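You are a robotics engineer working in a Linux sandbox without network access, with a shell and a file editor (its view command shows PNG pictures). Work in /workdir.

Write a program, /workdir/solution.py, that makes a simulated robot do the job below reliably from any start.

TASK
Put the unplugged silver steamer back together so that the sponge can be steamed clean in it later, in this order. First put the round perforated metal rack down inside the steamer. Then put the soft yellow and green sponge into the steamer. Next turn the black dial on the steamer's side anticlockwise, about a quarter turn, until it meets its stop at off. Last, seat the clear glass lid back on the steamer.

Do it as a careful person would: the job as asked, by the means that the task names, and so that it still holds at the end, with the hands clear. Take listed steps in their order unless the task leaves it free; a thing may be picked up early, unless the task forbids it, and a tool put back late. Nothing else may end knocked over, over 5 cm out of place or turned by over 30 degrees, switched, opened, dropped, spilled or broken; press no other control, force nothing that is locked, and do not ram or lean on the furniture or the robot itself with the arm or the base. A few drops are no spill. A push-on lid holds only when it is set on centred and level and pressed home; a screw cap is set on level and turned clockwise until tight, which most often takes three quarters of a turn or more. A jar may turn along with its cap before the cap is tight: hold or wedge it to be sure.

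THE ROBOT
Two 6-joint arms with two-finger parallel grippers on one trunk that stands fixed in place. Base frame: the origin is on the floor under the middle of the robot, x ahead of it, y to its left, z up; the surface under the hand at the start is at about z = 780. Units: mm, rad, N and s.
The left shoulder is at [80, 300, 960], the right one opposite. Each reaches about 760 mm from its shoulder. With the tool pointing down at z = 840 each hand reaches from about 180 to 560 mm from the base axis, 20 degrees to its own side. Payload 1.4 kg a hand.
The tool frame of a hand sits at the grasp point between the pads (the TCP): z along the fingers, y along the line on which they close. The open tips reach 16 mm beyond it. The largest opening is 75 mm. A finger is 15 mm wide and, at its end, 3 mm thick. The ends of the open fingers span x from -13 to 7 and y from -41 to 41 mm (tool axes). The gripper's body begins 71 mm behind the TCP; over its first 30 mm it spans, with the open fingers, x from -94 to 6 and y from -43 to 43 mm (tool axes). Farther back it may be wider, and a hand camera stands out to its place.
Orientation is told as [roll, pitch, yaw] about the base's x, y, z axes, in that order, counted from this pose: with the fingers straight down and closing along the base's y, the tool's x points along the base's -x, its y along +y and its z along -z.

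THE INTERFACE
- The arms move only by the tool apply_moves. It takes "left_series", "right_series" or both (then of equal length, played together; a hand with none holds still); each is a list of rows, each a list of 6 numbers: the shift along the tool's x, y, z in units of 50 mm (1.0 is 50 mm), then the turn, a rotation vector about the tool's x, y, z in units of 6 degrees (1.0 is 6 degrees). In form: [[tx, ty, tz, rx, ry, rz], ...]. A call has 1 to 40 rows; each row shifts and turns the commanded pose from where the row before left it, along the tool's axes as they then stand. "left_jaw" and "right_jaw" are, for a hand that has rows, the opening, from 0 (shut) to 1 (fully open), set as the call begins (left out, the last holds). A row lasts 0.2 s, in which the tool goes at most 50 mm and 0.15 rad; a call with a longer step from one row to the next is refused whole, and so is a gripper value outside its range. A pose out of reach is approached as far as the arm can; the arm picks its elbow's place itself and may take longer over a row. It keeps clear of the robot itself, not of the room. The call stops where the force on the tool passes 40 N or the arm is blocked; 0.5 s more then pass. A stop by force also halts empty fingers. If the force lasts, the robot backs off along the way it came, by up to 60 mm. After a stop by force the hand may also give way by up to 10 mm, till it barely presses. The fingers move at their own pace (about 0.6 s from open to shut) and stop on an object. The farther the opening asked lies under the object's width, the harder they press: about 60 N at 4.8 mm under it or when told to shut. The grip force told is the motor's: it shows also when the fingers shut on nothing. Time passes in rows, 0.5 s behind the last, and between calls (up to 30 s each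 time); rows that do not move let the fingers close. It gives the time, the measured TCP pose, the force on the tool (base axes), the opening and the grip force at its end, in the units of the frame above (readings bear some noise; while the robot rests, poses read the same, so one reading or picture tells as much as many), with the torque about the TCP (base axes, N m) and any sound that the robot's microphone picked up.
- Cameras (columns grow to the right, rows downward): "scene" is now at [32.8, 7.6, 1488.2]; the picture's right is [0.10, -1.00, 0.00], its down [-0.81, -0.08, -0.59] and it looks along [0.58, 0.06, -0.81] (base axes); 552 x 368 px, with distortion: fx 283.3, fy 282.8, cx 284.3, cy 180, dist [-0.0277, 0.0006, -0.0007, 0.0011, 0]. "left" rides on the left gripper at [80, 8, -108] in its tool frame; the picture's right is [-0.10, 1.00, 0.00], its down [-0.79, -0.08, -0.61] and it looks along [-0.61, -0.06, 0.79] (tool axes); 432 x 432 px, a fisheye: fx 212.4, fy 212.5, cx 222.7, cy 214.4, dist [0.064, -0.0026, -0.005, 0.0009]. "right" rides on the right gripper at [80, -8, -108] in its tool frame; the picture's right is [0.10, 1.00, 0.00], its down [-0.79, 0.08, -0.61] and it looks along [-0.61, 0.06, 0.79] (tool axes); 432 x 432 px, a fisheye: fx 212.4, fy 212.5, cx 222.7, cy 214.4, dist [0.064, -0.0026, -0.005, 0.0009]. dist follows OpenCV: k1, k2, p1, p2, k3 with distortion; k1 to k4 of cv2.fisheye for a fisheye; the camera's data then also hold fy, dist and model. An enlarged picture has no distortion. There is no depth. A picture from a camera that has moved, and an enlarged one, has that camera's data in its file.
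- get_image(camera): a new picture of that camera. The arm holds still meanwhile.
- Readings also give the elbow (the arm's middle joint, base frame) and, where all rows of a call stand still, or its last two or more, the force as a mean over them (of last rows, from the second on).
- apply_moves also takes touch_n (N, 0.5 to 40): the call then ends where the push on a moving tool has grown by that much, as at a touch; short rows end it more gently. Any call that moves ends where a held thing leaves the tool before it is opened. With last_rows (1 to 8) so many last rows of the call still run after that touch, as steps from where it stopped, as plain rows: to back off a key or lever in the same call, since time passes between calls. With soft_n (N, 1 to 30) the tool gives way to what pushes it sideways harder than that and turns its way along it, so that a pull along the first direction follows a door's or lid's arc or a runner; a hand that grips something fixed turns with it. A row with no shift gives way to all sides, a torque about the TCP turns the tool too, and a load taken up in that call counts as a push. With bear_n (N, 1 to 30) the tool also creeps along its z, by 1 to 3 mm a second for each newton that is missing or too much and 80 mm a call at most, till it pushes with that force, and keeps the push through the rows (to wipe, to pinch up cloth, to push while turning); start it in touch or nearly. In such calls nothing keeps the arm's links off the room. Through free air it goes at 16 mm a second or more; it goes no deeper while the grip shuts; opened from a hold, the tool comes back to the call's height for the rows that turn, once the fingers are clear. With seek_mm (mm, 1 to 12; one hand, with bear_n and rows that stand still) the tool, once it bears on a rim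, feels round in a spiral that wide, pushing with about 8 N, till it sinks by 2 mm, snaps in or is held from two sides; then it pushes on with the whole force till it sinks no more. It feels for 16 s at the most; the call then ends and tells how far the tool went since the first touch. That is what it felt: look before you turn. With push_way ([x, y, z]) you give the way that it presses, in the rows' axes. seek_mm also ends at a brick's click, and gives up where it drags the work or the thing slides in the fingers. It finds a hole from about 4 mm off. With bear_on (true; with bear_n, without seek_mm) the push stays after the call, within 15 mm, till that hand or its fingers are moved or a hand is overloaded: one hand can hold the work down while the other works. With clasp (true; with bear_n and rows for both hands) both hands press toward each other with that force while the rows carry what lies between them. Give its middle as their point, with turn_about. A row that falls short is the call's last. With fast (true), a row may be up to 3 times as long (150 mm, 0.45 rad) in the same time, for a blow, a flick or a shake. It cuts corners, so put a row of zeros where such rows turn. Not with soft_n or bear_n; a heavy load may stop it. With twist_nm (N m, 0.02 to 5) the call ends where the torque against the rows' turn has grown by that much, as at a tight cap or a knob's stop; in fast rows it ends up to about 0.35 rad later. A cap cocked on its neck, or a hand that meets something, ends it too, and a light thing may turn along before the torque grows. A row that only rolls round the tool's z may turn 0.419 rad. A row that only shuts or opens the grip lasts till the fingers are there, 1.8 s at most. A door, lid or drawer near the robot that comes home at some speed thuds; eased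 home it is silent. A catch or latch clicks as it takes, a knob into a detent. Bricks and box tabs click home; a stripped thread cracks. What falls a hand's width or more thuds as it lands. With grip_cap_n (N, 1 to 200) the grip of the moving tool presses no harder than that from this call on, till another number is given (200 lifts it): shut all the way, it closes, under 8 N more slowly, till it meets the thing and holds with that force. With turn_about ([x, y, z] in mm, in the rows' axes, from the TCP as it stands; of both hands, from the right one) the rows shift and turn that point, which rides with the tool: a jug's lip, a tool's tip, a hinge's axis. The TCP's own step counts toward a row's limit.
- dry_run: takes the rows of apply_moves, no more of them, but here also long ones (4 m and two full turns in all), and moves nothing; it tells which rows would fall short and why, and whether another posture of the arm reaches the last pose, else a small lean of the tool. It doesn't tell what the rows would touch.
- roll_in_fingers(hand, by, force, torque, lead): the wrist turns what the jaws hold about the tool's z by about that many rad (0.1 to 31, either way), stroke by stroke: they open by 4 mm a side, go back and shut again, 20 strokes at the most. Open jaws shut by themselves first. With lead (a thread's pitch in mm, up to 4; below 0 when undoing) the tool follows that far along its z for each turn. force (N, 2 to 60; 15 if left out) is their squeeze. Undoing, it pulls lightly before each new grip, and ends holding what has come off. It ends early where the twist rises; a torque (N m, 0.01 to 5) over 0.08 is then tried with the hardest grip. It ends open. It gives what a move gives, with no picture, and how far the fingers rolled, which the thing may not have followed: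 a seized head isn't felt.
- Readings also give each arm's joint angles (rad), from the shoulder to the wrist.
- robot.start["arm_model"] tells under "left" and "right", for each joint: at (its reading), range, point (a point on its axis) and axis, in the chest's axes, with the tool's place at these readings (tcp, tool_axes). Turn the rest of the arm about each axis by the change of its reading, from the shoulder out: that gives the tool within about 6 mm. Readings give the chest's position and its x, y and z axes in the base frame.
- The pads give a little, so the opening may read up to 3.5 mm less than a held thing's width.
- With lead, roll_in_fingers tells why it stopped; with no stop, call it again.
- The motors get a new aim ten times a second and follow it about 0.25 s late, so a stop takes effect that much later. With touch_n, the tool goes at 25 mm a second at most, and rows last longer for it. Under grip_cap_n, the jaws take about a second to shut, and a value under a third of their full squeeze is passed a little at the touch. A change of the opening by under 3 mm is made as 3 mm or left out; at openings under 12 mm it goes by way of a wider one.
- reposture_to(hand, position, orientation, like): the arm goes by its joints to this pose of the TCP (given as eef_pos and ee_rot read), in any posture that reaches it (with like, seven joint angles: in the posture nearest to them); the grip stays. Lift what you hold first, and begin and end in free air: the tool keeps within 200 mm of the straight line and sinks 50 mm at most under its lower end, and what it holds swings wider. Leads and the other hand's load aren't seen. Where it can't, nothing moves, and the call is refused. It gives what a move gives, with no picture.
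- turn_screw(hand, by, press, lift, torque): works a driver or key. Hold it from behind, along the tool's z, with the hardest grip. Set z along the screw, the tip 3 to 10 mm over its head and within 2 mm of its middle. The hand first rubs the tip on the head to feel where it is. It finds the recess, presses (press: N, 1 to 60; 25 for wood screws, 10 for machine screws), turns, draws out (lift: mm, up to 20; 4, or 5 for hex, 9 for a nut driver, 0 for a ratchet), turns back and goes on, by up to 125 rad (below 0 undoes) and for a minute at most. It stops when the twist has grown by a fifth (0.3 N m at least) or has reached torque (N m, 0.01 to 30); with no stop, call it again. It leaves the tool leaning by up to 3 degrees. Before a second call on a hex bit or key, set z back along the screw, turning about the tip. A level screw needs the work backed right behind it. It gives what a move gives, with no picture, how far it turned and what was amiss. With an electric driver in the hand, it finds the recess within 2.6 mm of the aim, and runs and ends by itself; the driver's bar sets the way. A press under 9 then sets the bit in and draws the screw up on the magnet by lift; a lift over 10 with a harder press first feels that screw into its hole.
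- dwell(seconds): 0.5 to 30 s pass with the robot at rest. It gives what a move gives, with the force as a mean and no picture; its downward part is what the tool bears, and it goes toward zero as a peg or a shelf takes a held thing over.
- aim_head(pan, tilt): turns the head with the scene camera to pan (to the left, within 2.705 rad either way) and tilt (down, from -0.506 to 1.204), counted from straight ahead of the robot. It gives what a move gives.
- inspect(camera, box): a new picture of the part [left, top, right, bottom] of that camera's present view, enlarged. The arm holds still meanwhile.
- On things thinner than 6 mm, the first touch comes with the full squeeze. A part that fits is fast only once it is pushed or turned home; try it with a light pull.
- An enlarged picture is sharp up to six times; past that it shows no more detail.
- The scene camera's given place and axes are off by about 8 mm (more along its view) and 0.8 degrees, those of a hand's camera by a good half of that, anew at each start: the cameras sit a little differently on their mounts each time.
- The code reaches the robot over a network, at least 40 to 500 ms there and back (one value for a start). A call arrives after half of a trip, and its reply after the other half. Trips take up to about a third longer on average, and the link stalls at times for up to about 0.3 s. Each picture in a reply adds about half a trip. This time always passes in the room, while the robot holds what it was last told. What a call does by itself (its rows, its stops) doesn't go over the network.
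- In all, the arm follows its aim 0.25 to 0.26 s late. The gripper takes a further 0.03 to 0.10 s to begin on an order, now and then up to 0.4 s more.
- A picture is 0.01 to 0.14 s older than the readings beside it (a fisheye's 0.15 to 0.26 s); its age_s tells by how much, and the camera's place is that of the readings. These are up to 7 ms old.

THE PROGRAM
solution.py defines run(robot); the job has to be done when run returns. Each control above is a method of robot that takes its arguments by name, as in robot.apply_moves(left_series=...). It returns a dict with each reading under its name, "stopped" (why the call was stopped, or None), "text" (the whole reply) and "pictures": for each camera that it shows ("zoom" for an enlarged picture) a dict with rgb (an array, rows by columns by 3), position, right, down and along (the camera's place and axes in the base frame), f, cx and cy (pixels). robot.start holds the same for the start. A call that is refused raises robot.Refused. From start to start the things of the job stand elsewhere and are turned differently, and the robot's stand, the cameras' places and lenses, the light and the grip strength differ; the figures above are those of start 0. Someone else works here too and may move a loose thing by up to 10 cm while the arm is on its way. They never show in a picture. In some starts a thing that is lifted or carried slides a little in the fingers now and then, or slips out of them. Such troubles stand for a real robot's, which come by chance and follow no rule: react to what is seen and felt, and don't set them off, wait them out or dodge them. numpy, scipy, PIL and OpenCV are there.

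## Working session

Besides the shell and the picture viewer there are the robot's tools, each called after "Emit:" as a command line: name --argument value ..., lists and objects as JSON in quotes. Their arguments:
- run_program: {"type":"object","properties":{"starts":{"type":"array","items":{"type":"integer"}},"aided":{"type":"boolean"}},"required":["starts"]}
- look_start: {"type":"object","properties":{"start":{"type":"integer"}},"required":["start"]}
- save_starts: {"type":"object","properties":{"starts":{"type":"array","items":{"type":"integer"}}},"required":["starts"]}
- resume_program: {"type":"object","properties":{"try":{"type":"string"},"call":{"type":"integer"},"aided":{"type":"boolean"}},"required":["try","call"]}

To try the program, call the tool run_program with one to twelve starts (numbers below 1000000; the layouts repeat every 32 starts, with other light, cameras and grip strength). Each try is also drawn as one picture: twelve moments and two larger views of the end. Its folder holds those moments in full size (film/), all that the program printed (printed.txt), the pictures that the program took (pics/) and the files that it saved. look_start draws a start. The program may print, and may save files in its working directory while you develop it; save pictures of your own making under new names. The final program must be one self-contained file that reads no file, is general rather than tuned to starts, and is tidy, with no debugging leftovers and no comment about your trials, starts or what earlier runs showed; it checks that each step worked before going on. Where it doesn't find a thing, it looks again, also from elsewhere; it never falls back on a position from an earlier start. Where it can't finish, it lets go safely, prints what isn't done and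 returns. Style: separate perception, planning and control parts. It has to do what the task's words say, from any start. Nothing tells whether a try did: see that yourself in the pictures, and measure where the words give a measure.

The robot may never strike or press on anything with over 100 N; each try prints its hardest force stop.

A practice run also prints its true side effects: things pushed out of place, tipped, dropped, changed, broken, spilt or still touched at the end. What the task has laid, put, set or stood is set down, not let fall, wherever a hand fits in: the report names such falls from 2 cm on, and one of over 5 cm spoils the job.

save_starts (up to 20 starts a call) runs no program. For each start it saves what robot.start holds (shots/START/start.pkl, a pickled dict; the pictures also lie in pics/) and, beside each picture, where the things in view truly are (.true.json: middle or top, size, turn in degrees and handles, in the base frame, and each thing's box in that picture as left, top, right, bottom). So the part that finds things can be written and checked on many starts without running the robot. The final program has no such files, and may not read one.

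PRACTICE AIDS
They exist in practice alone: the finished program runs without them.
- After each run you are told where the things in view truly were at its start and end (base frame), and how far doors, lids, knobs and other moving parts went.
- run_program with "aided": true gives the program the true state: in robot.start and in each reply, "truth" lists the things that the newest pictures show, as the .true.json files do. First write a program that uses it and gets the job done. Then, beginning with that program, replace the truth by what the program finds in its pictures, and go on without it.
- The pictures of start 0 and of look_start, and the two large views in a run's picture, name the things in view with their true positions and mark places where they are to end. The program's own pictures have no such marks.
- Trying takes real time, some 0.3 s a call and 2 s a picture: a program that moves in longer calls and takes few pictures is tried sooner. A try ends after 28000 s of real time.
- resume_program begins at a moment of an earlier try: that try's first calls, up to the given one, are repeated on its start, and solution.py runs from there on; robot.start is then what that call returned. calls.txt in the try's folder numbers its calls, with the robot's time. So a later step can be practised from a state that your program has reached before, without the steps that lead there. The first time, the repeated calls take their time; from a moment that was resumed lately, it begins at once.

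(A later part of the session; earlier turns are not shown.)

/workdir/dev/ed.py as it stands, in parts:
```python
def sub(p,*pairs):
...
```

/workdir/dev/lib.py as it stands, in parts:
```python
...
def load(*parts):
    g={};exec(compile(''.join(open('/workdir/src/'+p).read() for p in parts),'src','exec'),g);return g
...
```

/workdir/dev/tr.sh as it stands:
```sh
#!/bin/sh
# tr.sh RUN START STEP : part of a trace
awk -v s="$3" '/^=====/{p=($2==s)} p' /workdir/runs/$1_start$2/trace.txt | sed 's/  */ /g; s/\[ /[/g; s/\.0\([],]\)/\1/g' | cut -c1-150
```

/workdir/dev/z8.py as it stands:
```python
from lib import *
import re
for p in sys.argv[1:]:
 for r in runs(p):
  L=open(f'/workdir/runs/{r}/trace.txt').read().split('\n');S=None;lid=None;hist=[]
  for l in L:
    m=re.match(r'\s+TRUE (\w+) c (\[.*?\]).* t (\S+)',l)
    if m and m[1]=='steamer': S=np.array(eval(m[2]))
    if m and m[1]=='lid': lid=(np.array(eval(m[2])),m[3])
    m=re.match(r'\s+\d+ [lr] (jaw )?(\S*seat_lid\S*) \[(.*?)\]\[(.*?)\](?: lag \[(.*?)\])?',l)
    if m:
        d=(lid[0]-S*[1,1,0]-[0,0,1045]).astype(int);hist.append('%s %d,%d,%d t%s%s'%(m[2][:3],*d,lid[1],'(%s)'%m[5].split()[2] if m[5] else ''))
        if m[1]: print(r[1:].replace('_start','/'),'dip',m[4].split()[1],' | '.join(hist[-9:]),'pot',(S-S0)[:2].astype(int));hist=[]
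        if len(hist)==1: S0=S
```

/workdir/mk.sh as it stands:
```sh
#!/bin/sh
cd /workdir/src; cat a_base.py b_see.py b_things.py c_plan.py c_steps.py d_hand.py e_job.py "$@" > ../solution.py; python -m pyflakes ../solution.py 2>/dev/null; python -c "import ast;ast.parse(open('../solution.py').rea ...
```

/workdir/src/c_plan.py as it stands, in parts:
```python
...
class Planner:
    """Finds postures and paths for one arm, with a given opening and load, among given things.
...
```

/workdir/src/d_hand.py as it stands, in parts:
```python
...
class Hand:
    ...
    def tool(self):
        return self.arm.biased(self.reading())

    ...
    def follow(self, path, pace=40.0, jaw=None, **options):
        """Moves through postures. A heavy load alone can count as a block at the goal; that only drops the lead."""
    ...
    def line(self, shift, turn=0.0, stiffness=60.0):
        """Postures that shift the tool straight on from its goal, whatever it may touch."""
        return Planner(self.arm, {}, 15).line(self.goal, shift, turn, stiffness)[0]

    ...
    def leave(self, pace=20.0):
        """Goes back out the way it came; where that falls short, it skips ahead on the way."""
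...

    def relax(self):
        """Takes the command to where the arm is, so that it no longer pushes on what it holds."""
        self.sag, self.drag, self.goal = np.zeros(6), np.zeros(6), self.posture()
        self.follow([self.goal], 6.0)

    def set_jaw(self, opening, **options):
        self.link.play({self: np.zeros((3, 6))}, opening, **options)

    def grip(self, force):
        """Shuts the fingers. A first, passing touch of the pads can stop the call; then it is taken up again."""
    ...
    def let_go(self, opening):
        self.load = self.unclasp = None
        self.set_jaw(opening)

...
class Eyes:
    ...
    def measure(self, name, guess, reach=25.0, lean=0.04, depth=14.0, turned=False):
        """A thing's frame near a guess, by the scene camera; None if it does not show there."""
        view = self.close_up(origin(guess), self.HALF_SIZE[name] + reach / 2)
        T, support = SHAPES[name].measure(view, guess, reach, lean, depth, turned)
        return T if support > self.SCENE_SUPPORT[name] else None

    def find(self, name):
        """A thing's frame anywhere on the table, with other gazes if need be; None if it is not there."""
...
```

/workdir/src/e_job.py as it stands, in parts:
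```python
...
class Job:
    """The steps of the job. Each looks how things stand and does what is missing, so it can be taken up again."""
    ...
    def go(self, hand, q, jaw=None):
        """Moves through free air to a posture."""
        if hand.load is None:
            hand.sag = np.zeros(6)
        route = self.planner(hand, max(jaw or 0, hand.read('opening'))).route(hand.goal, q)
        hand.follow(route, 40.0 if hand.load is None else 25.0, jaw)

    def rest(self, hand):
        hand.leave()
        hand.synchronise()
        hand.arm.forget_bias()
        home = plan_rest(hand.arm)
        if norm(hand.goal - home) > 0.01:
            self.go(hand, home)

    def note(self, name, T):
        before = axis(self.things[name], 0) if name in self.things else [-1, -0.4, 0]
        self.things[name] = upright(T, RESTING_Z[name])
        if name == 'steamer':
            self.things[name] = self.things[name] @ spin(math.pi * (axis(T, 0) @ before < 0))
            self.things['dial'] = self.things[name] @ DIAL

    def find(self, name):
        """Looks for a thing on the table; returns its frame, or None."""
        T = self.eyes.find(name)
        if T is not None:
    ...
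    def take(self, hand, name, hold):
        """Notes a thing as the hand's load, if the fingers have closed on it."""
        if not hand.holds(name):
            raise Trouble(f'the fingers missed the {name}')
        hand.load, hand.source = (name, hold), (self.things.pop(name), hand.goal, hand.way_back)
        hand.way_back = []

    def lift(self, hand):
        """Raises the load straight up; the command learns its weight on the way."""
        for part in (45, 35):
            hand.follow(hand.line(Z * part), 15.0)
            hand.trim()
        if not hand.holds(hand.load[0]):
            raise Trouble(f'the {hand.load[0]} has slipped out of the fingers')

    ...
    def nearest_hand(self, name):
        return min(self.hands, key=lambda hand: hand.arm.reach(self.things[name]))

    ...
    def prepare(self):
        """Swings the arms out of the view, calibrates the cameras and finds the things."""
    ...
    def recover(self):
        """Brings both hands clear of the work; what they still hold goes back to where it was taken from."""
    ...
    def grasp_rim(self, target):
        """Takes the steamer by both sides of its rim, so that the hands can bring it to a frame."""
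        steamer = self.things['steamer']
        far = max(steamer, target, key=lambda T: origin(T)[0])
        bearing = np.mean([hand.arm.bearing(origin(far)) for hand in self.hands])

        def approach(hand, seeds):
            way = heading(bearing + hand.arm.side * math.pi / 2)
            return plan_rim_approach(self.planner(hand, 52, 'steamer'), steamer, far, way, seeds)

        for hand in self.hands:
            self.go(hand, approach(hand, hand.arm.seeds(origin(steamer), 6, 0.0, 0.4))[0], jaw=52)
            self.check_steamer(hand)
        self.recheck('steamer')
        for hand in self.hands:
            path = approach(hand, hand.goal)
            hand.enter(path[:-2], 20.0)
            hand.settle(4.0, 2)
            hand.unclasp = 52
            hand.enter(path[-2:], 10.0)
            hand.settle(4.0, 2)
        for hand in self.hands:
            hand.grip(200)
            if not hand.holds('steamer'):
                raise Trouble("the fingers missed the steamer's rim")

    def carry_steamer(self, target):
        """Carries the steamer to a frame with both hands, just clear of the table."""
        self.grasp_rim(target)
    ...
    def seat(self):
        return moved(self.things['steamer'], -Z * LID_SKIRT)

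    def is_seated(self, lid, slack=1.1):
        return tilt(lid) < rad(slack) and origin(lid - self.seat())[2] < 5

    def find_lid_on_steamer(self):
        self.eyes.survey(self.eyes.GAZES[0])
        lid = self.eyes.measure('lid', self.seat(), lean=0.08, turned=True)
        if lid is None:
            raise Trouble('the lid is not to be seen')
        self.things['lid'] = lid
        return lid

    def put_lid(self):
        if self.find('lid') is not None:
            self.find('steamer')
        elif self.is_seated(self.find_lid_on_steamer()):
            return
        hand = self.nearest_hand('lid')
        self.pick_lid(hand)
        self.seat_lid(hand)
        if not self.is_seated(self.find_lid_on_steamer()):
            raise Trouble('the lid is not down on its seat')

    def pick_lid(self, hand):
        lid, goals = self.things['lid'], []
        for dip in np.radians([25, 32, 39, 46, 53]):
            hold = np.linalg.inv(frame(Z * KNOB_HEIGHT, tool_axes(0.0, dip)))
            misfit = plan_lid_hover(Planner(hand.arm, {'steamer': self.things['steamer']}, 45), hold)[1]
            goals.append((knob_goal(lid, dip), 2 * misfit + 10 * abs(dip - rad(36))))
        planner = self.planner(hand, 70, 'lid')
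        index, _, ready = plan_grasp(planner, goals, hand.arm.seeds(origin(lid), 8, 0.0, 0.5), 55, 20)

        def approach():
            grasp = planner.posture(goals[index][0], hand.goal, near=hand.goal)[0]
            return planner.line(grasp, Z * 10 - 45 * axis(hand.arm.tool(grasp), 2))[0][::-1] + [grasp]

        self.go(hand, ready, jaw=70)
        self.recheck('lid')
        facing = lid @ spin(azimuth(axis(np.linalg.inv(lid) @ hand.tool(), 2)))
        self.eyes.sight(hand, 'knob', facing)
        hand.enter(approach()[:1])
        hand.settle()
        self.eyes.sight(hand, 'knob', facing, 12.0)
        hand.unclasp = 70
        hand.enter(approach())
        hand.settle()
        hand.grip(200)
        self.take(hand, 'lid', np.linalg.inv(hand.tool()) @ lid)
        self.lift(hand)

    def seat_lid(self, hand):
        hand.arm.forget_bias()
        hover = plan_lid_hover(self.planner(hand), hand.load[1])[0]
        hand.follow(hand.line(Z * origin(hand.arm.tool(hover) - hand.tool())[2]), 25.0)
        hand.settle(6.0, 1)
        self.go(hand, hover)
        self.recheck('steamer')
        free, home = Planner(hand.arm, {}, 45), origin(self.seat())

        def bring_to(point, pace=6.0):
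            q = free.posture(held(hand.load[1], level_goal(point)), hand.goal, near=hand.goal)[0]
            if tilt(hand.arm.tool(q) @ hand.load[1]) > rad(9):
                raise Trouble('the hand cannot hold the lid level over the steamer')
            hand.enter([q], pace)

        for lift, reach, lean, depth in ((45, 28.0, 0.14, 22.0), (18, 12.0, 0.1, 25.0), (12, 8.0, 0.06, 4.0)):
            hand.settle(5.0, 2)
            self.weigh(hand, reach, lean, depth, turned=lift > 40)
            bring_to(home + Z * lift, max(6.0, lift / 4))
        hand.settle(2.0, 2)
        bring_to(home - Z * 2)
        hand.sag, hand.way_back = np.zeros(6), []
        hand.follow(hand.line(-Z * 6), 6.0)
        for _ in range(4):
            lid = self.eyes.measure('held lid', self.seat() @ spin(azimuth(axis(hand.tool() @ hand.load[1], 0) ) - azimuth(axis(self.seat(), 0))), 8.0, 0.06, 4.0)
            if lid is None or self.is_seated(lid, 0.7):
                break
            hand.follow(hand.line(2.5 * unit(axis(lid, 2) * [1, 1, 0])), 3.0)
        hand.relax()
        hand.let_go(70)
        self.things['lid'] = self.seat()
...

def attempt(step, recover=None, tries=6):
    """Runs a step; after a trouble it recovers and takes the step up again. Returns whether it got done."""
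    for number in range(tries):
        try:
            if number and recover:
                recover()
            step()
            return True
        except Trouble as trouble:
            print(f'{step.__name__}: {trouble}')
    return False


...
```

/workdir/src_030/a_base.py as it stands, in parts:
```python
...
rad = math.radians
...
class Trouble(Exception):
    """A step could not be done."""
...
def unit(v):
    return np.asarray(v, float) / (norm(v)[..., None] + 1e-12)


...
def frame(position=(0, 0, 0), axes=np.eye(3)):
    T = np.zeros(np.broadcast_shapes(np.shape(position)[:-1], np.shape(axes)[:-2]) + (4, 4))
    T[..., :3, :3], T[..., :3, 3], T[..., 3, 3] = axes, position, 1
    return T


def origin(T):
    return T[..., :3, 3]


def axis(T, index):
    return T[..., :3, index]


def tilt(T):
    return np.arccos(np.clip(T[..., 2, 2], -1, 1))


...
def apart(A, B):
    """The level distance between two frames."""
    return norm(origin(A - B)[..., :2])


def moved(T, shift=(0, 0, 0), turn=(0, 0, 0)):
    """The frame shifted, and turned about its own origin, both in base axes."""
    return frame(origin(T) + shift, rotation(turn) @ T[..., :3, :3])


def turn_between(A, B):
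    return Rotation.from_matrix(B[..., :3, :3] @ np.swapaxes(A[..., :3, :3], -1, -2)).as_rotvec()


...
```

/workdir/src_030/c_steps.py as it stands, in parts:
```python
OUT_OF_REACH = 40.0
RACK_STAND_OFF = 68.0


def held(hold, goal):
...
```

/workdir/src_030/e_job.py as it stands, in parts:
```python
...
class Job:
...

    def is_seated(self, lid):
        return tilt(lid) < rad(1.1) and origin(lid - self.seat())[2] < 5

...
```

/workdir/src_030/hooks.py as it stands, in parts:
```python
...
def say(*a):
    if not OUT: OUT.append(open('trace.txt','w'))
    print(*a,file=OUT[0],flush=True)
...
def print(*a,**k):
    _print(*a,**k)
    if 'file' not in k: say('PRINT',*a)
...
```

```bash
cd /workdir/dev; sed 's/  */ /g' ../runs/032_start52/trace.txt | tail -18 | cut -c1-140; echo;  ./tr.sh 031 44 put_lid | cut -c1-140 | awk '/^ 443 fit/,/^ 449 fit/'; echo; grep -B7 -A2 '!!' ../runs/032_start60/trace.txt | sed 's/  */ /g' | cut -c1-150;  echo; grep -m1 -B12 -A2 '!!' ../runs/032_start83/trace.txt | sed 's/  */ /g' | cut -c1-150
```

```text
 160 fit held lid measure<seat_lid 0.45 [ 585.6 38.8 1017.1] yaw -162 tilt 2.1 high -7 off [ 4. -1. 4.] [-0. -2. 2.]
 TRUE lid c [596.0, 44.0, 1050.0] y 108.0 t 3
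 161 l seat_lid<run [ 583 36 1070][-23 22 -1] lag [ -2 3 -10] 2.4 sag [0 0 0 0 0 0] F [ 6 -3 3] op 42.2
 162 fit held lid measure<seat_lid 0.42 [ 584.1 39.1 1016.6] yaw -163 tilt 2.2 high -14 off [ 3. -0. 3.] [-1. -2. 1.]
 TRUE lid c [594.0, 45.0, 1050.0] y 108.0 t 3
 163 l seat_lid<run [ 581 37 1070][-23 22 -1] lag [ -3 3 -10] 2.4 sag [0 0 0 0 0 0] F [ 6 -2 3] op 42.2
 164 fit held lid measure<seat_lid 0.42 [ 582.8 39.5 1016.4] yaw -163 tilt 2.3 high -11 off [2. 0. 3.] [-0. -2. 1.]
 TRUE lid c [590.0, 45.0, 1045.0] y 108.0 t 0
 165 l seat_lid<run [ 578 37 1065][-23 22 -1] lag [-2 3 -5] 1.8 sag [0 0 0 0 0 0] F [ 4 -2 0] op 42.2
 166 l relax<seat_lid [ 579 37 1065][-23 22 -1] lag [0 1 1] 0.1 sag [0 0 0 0 0 0] F [ 4 -1 0] op 42.2
 TRUE steamer c [590.0, 45.0, 900.0] y -92.0 t 0
 TRUE dial c [475.0, 49.0, 832.0] n 120.0
 TRUE lid c [585.0, 49.0, 1050.0] y 102.0 t 2
 167 l jaw let_go<seat_lid [ 577 36 1076][-24 21 -1] op 70.2
 168 l seat_lid<run [ 529 59 1110][-23 22 -1] lag [-1 1 2] 0.3 sag [0 0 0 0 0 0] F [ 4 -2 1] op 70.2
 169 l go<rest [ 232 623 1006][62 61 -1] lag [2 3 4] 1.1 sag [0 0 0 0 0 0] F [2 2 0] op 70.2
 171 fit lid measure<find_lid_on_steamer 0.55 [ 572.1 44.9 1015.9] yaw -170 tilt 2.5 high 130 off [-9. 6. 2.] [ 2. 1. 12.]
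PRINT seated 0

 443 fit held lid measure<weigh 0.40 [594.4 -3. 1015.9] yaw -103 tilt 0.4 high 9 off [-1. -1. 1.] [-0. 1. -0.]
 TRUE lid c [600, -15, 1045] y -107.0 t 0
 444 r seat_lid<put_lid [598 1 1068][28 27 0] lag [-2 -1 -6] 1.7 sag [0 0 0 0 0 0] F [-5 -3 -3] op 42.1
 TRUE rack c [602, -16, 865] y 146.0 t 0
 TRUE steamer c [602, -14, 900] y -24.0 t 0
 TRUE lid c [598, -13, 1049] y -107.0 t 2
 445 r jaw let_go<seat_lid [596 0 1066][28 28 0] op 69.8
 446 r seat_lid<put_lid [551 -24 1110][28 29 1] lag [-2 -1 4] 0.4 sag [0 0 0 0 0 0] F [4 3 2] op 69.8
 447 r go<rest [233 -627 1007][-63 60 0] lag [0 0 3] 0.4 sag [0 0 0 0 0 0] F [0 1 -1] op 69.8
 449 fit lid measure<find_lid_on_steamer 0.52 [591. -1.4 1016.6] yaw -107 tilt 1.8 high 161 off [-9. 1. 3.] [1. 2. 6.]

 84 fit held lid measure<seat_lid 0.38 [ 507.2 -29.9 1019.1] yaw -103 tilt 1.9 high 13 off [3. 2. 6.] [ 0. -2. -2.]
 TRUE lid c [502.0, -26.0, 1049.0] y -12.0 t 2
 85 l seat_lid<run [ 504 -36 1068][-35 23 1] lag [-5 0 -9] 2.2 sag [0 0 0 0 0 0] F [ 5 -3 3] op 42.8
 86 fit held lid measure<seat_lid 0.37 [ 505.8 -30.2 1018.1] yaw -102 tilt 1.8 high 7 off [2. 2. 5.] [ 0. -2. -2.]
 TRUE lid c [498.0, -26.0, 1045.0] y -11.0 t 0
 87 l seat_lid<run [ 501 -37 1064][-36 23 0] lag [-4 0 -5] 1.4 sag [0 0 0 0 0 0] F [ 4 -2 1] op 43.0
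 TRUE lid c [498.0, -26.0, 1046.0] y -14.0 t 0
 !! 88 stopped in row 4 (left hand): the force on the tool passed its limit at 40 N (the readings are from after the stop); the commanded pose is now 
 88 l relax<seat_lid [ 503 -37 1062][-36 23 -1] lag [0 0 1] 0.1 sag [0 0 0 0 0 0] F [ 2 -3 0] op 42.4
PRINT a move fell short: stopped in row 4 (left hand): the force on the tool passed its limit at 40 N (the readings are from after the stop); the comm

 61 l pick_lid<run [ 561 -62 1093][-36 27 0] lag [-1 2 5] 1.0 sag [0 0 0 0 0 0] F [ 6 -5 4] op 70.0
 62 l settle<pick_lid [ 561 -60 1096][-36 27 0] lag [-1 0 2] 0.4 sag [ 0 -1 0 0 0 0] F [ 3 -4 1] op 70.0
 63 l settle<pick_lid [ 560 -60 1100][-36 26 0] lag [ 0 0 -1] 0.1 sag [ 0 -1 0 0 0 0] F [ 3 -3 0] op 70.0
 64 fit knob sight<pick_lid 0.63 [ 591.4 -77.3 1016.8] yaw -42 tilt 1.9 high 2 off [1. 3. 2.] [-0. -0. -4.]
 65 l pick_lid<run [ 590 -83 1080][-36 24 0] lag [ 2 0 -12] 1.1 sag [ 0 -1 0 0 0 0] F [-7 6 -3] op 70.0
 66 l settle<pick_lid [ 593 -84 1068][-35 24 0] lag [-1 0 0] 0.3 sag [0 0 1 0 0 0] F [ 1 -2 2] op 70.0
 67 l jaw grip<pick_lid [ 592 -84 1067][-36 24 0] op 42.4
 TRUE lid c [586.0, -68.0, 1050.0] y 154.0 t 1
 68 l lift<pick_lid [ 590 -85 1070][-36 29 -1] lag [ 2 2 42] 6.3 sag [0 0 1 0 0 0] F [-7 4 -7] op 42.4
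 TRUE lid c [587.0, -60.0, 1083.0] y 155.0 t 2
 69 l lift<pick_lid [ 590 -78 1106][-35 27 0] lag [ 0 -4 41] 7.2 sag [ 0 -1 0 -1 0 0] F [ 6 -4 0] op 42.4
 TRUE lid c [582.0, -56.0, 1090.0] y 156.0 t 2
 !! 70 stopped in row 9 (left hand): the arm was blocked; the commanded pose is now the measured one [('stopped in row 9 (left hand)', 'the arm was bl
 70 l seat_lid<run [ 579 -62 1134][-35 22 -1] lag [0 0 1] 0.1 sag [0 0 0 0 0 0] F [ 0 -1 -2] op 42.4
PRINT a move fell short: stopped in row 9 (left hand): the arm was blocked; the commanded pose is now the measured one
```

```bash
cd /workdir/dev; python - <<'E'
from ed import sub
sub('d_hand.py',(("    def relax(self)","    def set_jaw(self"),""))
sub('e_job.py',
("    def is_seated(self, lid, slack=1.1):\n        return tilt(lid) < rad(slack) and","    def is_seated(self, lid):\n        return tilt(lid) < rad(1.1) and"),
(("    def put_lid(self)","    def pick_lid"),'''    def put_lid(self):
        on_table = self.find('lid') is not None
        if on_table:
            self.find('steamer')
        elif self.is_seated(self.find_lid_on_steamer()):
            return
        self.seat_lid(self.nearest_hand('lid'), on_table)
        if not self.is_seated(self.find_lid_on_steamer()):
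            raise Trouble('the lid is not down on its seat')

    def seat_lid(self, hand, on_table):
        lid = self.things['lid']
        carry = on_table or tilt(lid) > rad(8)
        self.grasp_lid(hand, 200 if carry else 15)
        if carry:
            self.lift(hand)
            lid = self.lower_lid(hand)
        self.slide_lid_home(hand, lid)

'''),
("    def pick_lid(self, hand):","    def grasp_lid(self, hand, force):"),
("""        hand.grip(200)
        self.take(hand, 'lid', np.linalg.inv(hand.tool()) @ lid)
        self.lift(hand)

    def seat_lid(self, hand):
""","""        hand.grip(force)
        self.take(hand, 'lid', np.linalg.inv(hand.tool()) @ lid)

    def lower_lid(self, hand):
        \"\"\"Carries the lid over the steamer and lets it down till the rim bears it; returns its frame.\"\"\"
"""),
("free, home = Planner(hand.arm, {}, 45), origin(self.seat())","free, home = Planner(hand.arm, {}, 45), origin(self.seat()) - X * LID_OVERSHOOT"),
(("        hand.sag, hand.way_back = np.zeros(6), []\n        hand.follow(hand.line(-Z * 6)","\n\ndef attempt"),'''        hand.sag = np.zeros(6)
        hand.follow(hand.line(-Z * 6), 6.0)
        hand.grip(15)
        return moved(self.seat(), turn=Z * turn_between(self.seat(), hand.tool() @ hand.load[1])[2])

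    def slide_lid_home(self, hand, lid):
        """A lid whose skirt rides on the rim leans; it is drawn toward its low side till it drops in, and let go."""
        hand.load, hand.unclasp, self.things['lid'] = None, 70, self.seat()
        drawn = 0.0
        while drawn < 16 + apart(self.things['lid'], self.seat()):
            hand.way_back = hand.line(Z * 25 - 60 * axis(hand.tool(), 2))
            lid = self.eyes.measure('held lid', lid, 8.0, 0.06, 4.0)
            if lid is None or self.is_seated(lid):
                break
            if not drawn:
                self.things['lid'] = lid
            hand.follow(hand.line(4 * unit(axis(lid, 2) * [1, 1, 0])), 3.0)
            drawn += 4
        hand.let_go(70)
        hand.leave(15.0)
        self.rest(hand)
'''))
sub('c_steps.py',("RACK_STAND_OFF = 68.0\n","RACK_STAND_OFF = 68.0\nLID_OVERSHOOT = 4.0\n"))
E
cat > ../src/x8.py <<'E'
def run(robot):
    job=Job(robot);JOB[0]=job;job.prepare();job.find('steamer');hand=job.hands[0];ok=[]
    for i in range(3):
        say('===== put_lid')
        try:
            if i: job.recover();job.find_lid_on_steamer()
            job.seat_lid(hand,True);ok.append(int(job.is_seated(job.find_lid_on_steamer())))
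            while not ok[-1] and len(ok)<7:
                say('===== nudge');job.seat_lid(hand,False);ok.append(2*job.is_seated(job.find_lid_on_steamer()))
        except Trouble as t:
            print(t)
            if job.find('lid') is not None: say('on table');break
    print('seated',*ok)
E
cd ..; ./mk.sh hooks.py x8.py; sed -i 's/(\\S\*seat_lid\\S\*)/(\\S*(?:lower_lid|slide_lid)\\S*)/; s/if m\[1\]: print/if m[1] and "let" in m[2]: print/' dev/z8.py; grep -n "lower_lid" dev/z8.py | head -2
```

```text
10:    m=re.match(r'\s+\d+ [lr] (jaw )?(\S*(?:lower_lid|slide_lid)\S*) \[(.*?)\]\[(.*?)\](?: lag \[(.*?)\])?',l)
```

Emit:
run_program --starts '[44,52,83,87,33,46,60,35]' --aided true

```text
start 44: the program ran to its end; ended at 211 s after 129 calls; force stops 0; side effects: none; picture: runs/033_start44/film.png
truly, at the start (base frame, mm): steaming rack middle [643.0, -277.0, 810.0], turned 103.0 degrees; food steamer middle [594.0, -11.0, 900.0], turned -24.0 degrees; sponge middle [442.0, -279.0, 796.0]; food steamer heat dial middle [547.0, -116.0, 832.0], turned to 120.0 degrees (shut 210.0, open 0.0); food steamer lid middle [438.0, 294.0, 811.0], turned -87.0 degrees
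truly, at the end (base frame, mm): steaming rack middle [643.0, -277.0, 810.0], turned 103.0 degrees; food steamer middle [594.0, -11.0, 900.0], turned -24.0 degrees; sponge middle [442.0, -279.0, 796.0]; food steamer heat dial middle [547.0, -116.0, 832.0], turned to 120.0 degrees (shut 210.0, open 0.0); food steamer lid middle [595.0, -13.0, 1045.0], turned -118.0 degrees
truly, parts that move: food steamer heat dial turns from 210 (shut) to 0 (open) degrees: 120 at the start, 120 to 120 on the way, 120 at the end
seated 1 1 1

start 52: the program ran to its end; ended at 197 s after 116 calls; force stops 0; side effects: none; picture: runs/033_start52/film.png
truly, at the start (base frame, mm): steaming rack middle [633.0, -245.0, 810.0], turned -178.0 degrees; food steamer middle [591.0, 44.0, 900.0], turned -91.0 degrees; sponge middle [483.0, -219.0, 796.0]; food steamer heat dial middle [476.0, 47.0, 832.0], turned to 120.0 degrees (shut 210.0, open 0.0); food steamer lid middle [424.0, 334.0, 811.0], turned 74.0 degrees; net mat middle [747.0, -492.0, 782.0], its own corners [[898.0, -630.0, 783.0], [901.0, -357.0, 781.0], [612.0, -339.0, 781.0], [593.0, -627.0, 782.0]], 100% lying open
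truly, at the end (base frame, mm): steaming rack middle [633.0, -245.0, 810.0], turned -178.0 degrees; food steamer middle [591.0, 44.0, 900.0], turned -91.0 degrees; sponge middle [483.0, -219.0, 796.0]; food steamer heat dial middle [476.0, 47.0, 832.0], turned to 120.0 degrees (shut 210.0, open 0.0); food steamer lid middle [592.0, 44.0, 1045.0], turned 84.0 degrees
truly, parts that move: food steamer heat dial turns from 210 (shut) to 0 (open) degrees: 120 at the start, 120 to 120 on the way, 120 at the end
seated 1 1 1

start 83: the program ran to its end; ended at 309 s after 189 calls; force stops 1, the hardest at 40 N; side effects: none; picture: runs/033_start83/film.png
truly, at the start (base frame, mm): steaming rack middle [645.0, -337.0, 810.0], turned 6.0 degrees; food steamer middle [589.0, -69.0, 900.0], turned -75.0 degrees; sponge middle [474.0, -373.0, 796.0]; food steamer heat dial middle [477.0, -98.0, 832.0], turned to 120.0 degrees (shut 210.0, open 0.0); food steamer lid middle [398.0, 248.0, 811.0], turned -142.0 degrees
truly, at the end (base frame, mm): steaming rack middle [645.0, -337.0, 810.0], turned 6.0 degrees; food steamer middle [589.0, -69.0, 900.0], turned -75.0 degrees; sponge middle [474.0, -373.0, 796.0]; food steamer heat dial middle [477.0, -98.0, 832.0], turned to 120.0 degrees (shut 210.0, open 0.0); food steamer lid middle [589.0, -68.0, 1045.0], turned 158.0 degrees
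truly, parts that move: food steamer heat dial turns from 210 (shut) to 0 (open) degrees: 120 at the start, 120 to 120 on the way, 120 at the end
a move fell short: stopped in row 3 (left hand): the force on the tool passed its limit at 40 N (the readings are from after the stop); the commanded pose is now the measured one
seated 1 0 0 2

start 87: the program ran to its end; ended at 70 s after 46 calls; force stops 0; side effects: none; picture: runs/033_start87/film.png
truly, at the start (base frame, mm): steaming rack middle [616.0, -226.0, 810.0], turned 169.0 degrees; food steamer middle [626.0, 26.0, 900.0], turned -91.0 degrees; sponge middle [374.0, -233.0, 796.0]; food steamer heat dial middle [511.0, 28.0, 832.0], turned to 120.0 degrees (shut 210.0, open 0.0); food steamer lid middle [416.0, 350.0, 811.0], turned -2.0 degrees; net mat middle [747.0, -492.0, 782.0], its own corners [[898.0, -630.0, 783.0], [901.0, -357.0, 781.0], [612.0, -339.0, 781.0], [593.0, -627.0, 782.0]], 100% lying open
truly, at the end (base frame, mm): steaming rack middle [616.0, -226.0, 810.0], turned 169.0 degrees; food steamer middle [626.0, 26.0, 900.0], turned -91.0 degrees; sponge middle [374.0, -233.0, 796.0]; food steamer heat dial middle [511.0, 28.0, 832.0], turned to 120.0 degrees (shut 210.0, open 0.0); food steamer lid middle [401.0, 348.0, 811.0], turned -5.0 degrees
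truly, parts that move: food steamer heat dial turns from 210 (shut) to 0 (open) degrees: 120 at the start, 120 to 120 on the way, 120 at the end
a move fell short: stopped in row 7 (left hand): the held thing left the tool; the commanded pose is now the measured one
the lid is not to be seen
seated

start 33: the program ran to its end; ended at 247 s after 124 calls; force stops 0; side effects: none; picture: runs/033_start33/film.png
truly, at the start (base frame, mm): steaming rack middle [475.0, -319.0, 810.0], turned 173.0 degrees; food steamer middle [415.0, -40.0, 900.0], turned -8.0 degrees; sponge middle [307.0, -412.0, 796.0]; food steamer heat dial middle [399.0, -154.0, 832.0], turned to 120.0 degrees (shut 210.0, open 0.0); food steamer lid middle [475.0, 238.0, 811.0], turned 2.0 degrees; food steamer plug middle [723.0, -130.0, 801.0], turned 91.0 degrees; food steamer cord middle [617.0, -12.0, 788.0]; net mat middle [697.0, -592.0, 782.0], its own corners [[848.0, -730.0, 783.0], [851.0, -457.0, 781.0], [562.0, -439.0, 781.0], [543.0, -727.0, 782.0]], 100% lying open
truly, at the end (base frame, mm): steaming rack middle [475.0, -319.0, 810.0], turned 173.0 degrees; food steamer middle [415.0, -40.0, 900.0], turned -8.0 degrees; sponge middle [307.0, -412.0, 796.0]; food steamer heat dial middle [399.0, -154.0, 832.0], turned to 120.0 degrees (shut 210.0, open 0.0); food steamer lid middle [416.0, -41.0, 1045.0], turned 131.0 degrees
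truly, parts that move: food steamer heat dial turns from 210 (shut) to 0 (open) degrees: 120 at the start, 120 to 120 on the way, 120 at the end
seated 1 1 1

start 46: the program ran to its end; ended at 211 s after 120 calls; force stops 0; side effects: none; picture: runs/033_start46/film.png
truly, at the start (base frame, mm): steaming rack middle [623.0, -272.0, 810.0], turned 100.0 degrees; food steamer middle [591.0, -8.0, 900.0], turned -100.0 degrees; sponge middle [351.0, -219.0, 796.0]; food steamer heat dial middle [477.0, 12.0, 832.0], turned to 120.0 degrees (shut 210.0, open 0.0); food steamer lid middle [460.0, 304.0, 811.0], turned -103.0 degrees; net mat middle [747.0, -542.0, 782.0], its own corners [[898.0, -680.0, 783.0], [901.0, -407.0, 781.0], [612.0, -389.0, 781.0], [593.0, -677.0, 782.0]], 100% lying open
truly, at the end (base frame, mm): steaming rack middle [623.0, -272.0, 810.0], turned 100.0 degrees; food steamer middle [591.0, -8.0, 900.0], turned -100.0 degrees; sponge middle [351.0, -219.0, 796.0]; food steamer heat dial middle [477.0, 12.0, 832.0], turned to 120.0 degrees (shut 210.0, open 0.0); food steamer lid middle [592.0, -9.0, 1045.0], turned -126.0 degrees
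truly, parts that move: food steamer heat dial turns from 210 (shut) to 0 (open) degrees: 120 at the start, 120 to 120 on the way, 120 at the end
seated 1 1 1

start 60: the program ran to its end; ended at 225 s after 112 calls; force stops 0; side effects: none; picture: runs/033_start60/film.png
truly, at the start (base frame, mm): steaming rack middle [574.0, -294.0, 810.0], turned 91.0 degrees; food steamer middle [500.0, -27.0, 900.0], turned -83.0 degrees; sponge middle [280.0, -190.0, 796.0]; food steamer heat dial middle [385.0, -41.0, 832.0], turned to 120.0 degrees (shut 210.0, open 0.0); food steamer lid middle [546.0, 304.0, 811.0], turned 8.0 degrees; net mat middle [697.0, -542.0, 782.0], its own corners [[848.0, -680.0, 783.0], [851.0, -407.0, 781.0], [562.0, -389.0, 781.0], [543.0, -677.0, 782.0]], 100% lying open; raw flower cracker middle [828.0, 220.0, 786.0]
truly, at the end (base frame, mm): steaming rack middle [574.0, -294.0, 810.0], turned 91.0 degrees; food steamer middle [500.0, -27.0, 900.0], turned -83.0 degrees; sponge middle [280.0, -190.0, 796.0]; food steamer heat dial middle [385.0, -41.0, 832.0], turned to 120.0 degrees (shut 210.0, open 0.0); food steamer lid middle [498.0, -28.0, 1045.0], turned 25.0 degrees
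truly, parts that move: food steamer heat dial turns from 210 (shut) to 0 (open) degrees: 120 at the start, 120 to 120 on the way, 120 at the end
seated 1 1 1

start 35: the program ran to its end; ended at 245 s after 116 calls; force stops 0; side effects: steamer lid is still touched; picture: runs/033_start35/film.png
truly, at the start (base frame, mm): steaming rack middle [512.0, -278.0, 810.0], turned -6.0 degrees; food steamer middle [503.0, 0.0, 900.0], turned -90.0 degrees; sponge middle [310.0, -330.0, 796.0]; food steamer heat dial middle [388.0, 0.0, 832.0], turned to 120.0 degrees (shut 210.0, open 0.0); food steamer lid middle [479.0, 284.0, 811.0], turned -105.0 degrees; net mat middle [647.0, -542.0, 782.0], its own corners [[798.0, -680.0, 783.0], [801.0, -407.0, 781.0], [512.0, -389.0, 781.0], [493.0, -677.0, 782.0]], 100% lying open; raw flower cracker middle [778.0, 220.0, 786.0]; raw flower cracker middle [759.0, 128.0, 786.0]; food steamer cord middle [715.0, 27.0, 793.0]; net mat middle [713.0, -600.0, 784.0], its own corners [[866.0, -735.0, 783.0], [848.0, -448.0, 782.0], [574.0, -452.0, 782.0], [566.0, -738.0, 785.0]], 100% lying open
truly, at the end (base frame, mm): steaming rack middle [512.0, -278.0, 810.0], turned -6.0 degrees; food steamer middle [506.0, 6.0, 900.0], turned -90.0 degrees; sponge middle [310.0, -330.0, 796.0]; food steamer heat dial middle [391.0, 6.0, 832.0], turned to 120.1 degrees (shut 210.0, open 0.0); food steamer lid middle [513.0, -8.0, 1052.0], turned -89.0 degrees; food steamer cord middle [717.0, 29.0, 793.0]
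truly, parts that move: food steamer heat dial turns from 210 (shut) to 0 (open) degrees: 120 at the start, 120 to 120.1 on the way, 120.1 at the end
a move fell short: stopped in row 5 (left hand): the held thing left the tool; the commanded pose is now the measured one
seated 1 1
```

```bash
cd /workdir; cat mk.sh; wc -l src/*; ls runs | tail -30
```

```text
#!/bin/sh
cd /workdir/src; cat a_base.py b_see.py b_things.py c_plan.py c_steps.py d_hand.py e_job.py "$@" > ../solution.py; python -m pyflakes ../solution.py 2>/dev/null; python -c "import ast;ast.parse(open('../solution.py').read())"
  145 src/a_base.py
  156 src/b_see.py
  174 src/b_things.py
  241 src/c_plan.py
  212 src/c_steps.py
  291 src/d_hand.py
  597 src/e_job.py
   90 src/hooks.py
   32 src/x1.py
   16 src/x2.py
    4 src/x3.py
   12 src/x4.py
   10 src/x5.py
   21 src/x6.py
    7 src/x7.py
   13 src/x8.py
 2021 total
030_start66
030_start87
031_start39
031_start44
031_start46
031_start47
031_start50
031_start52
031_start54
031_start56
031_start57
031_start58
031_start60
031_start66
032_start33
032_start35
032_start44
032_start46
032_start52
032_start60
032_start83
032_start87
033_start33
033_start35
033_start44
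033_start46
033_start52
033_start60
033_start83
033_start87
```

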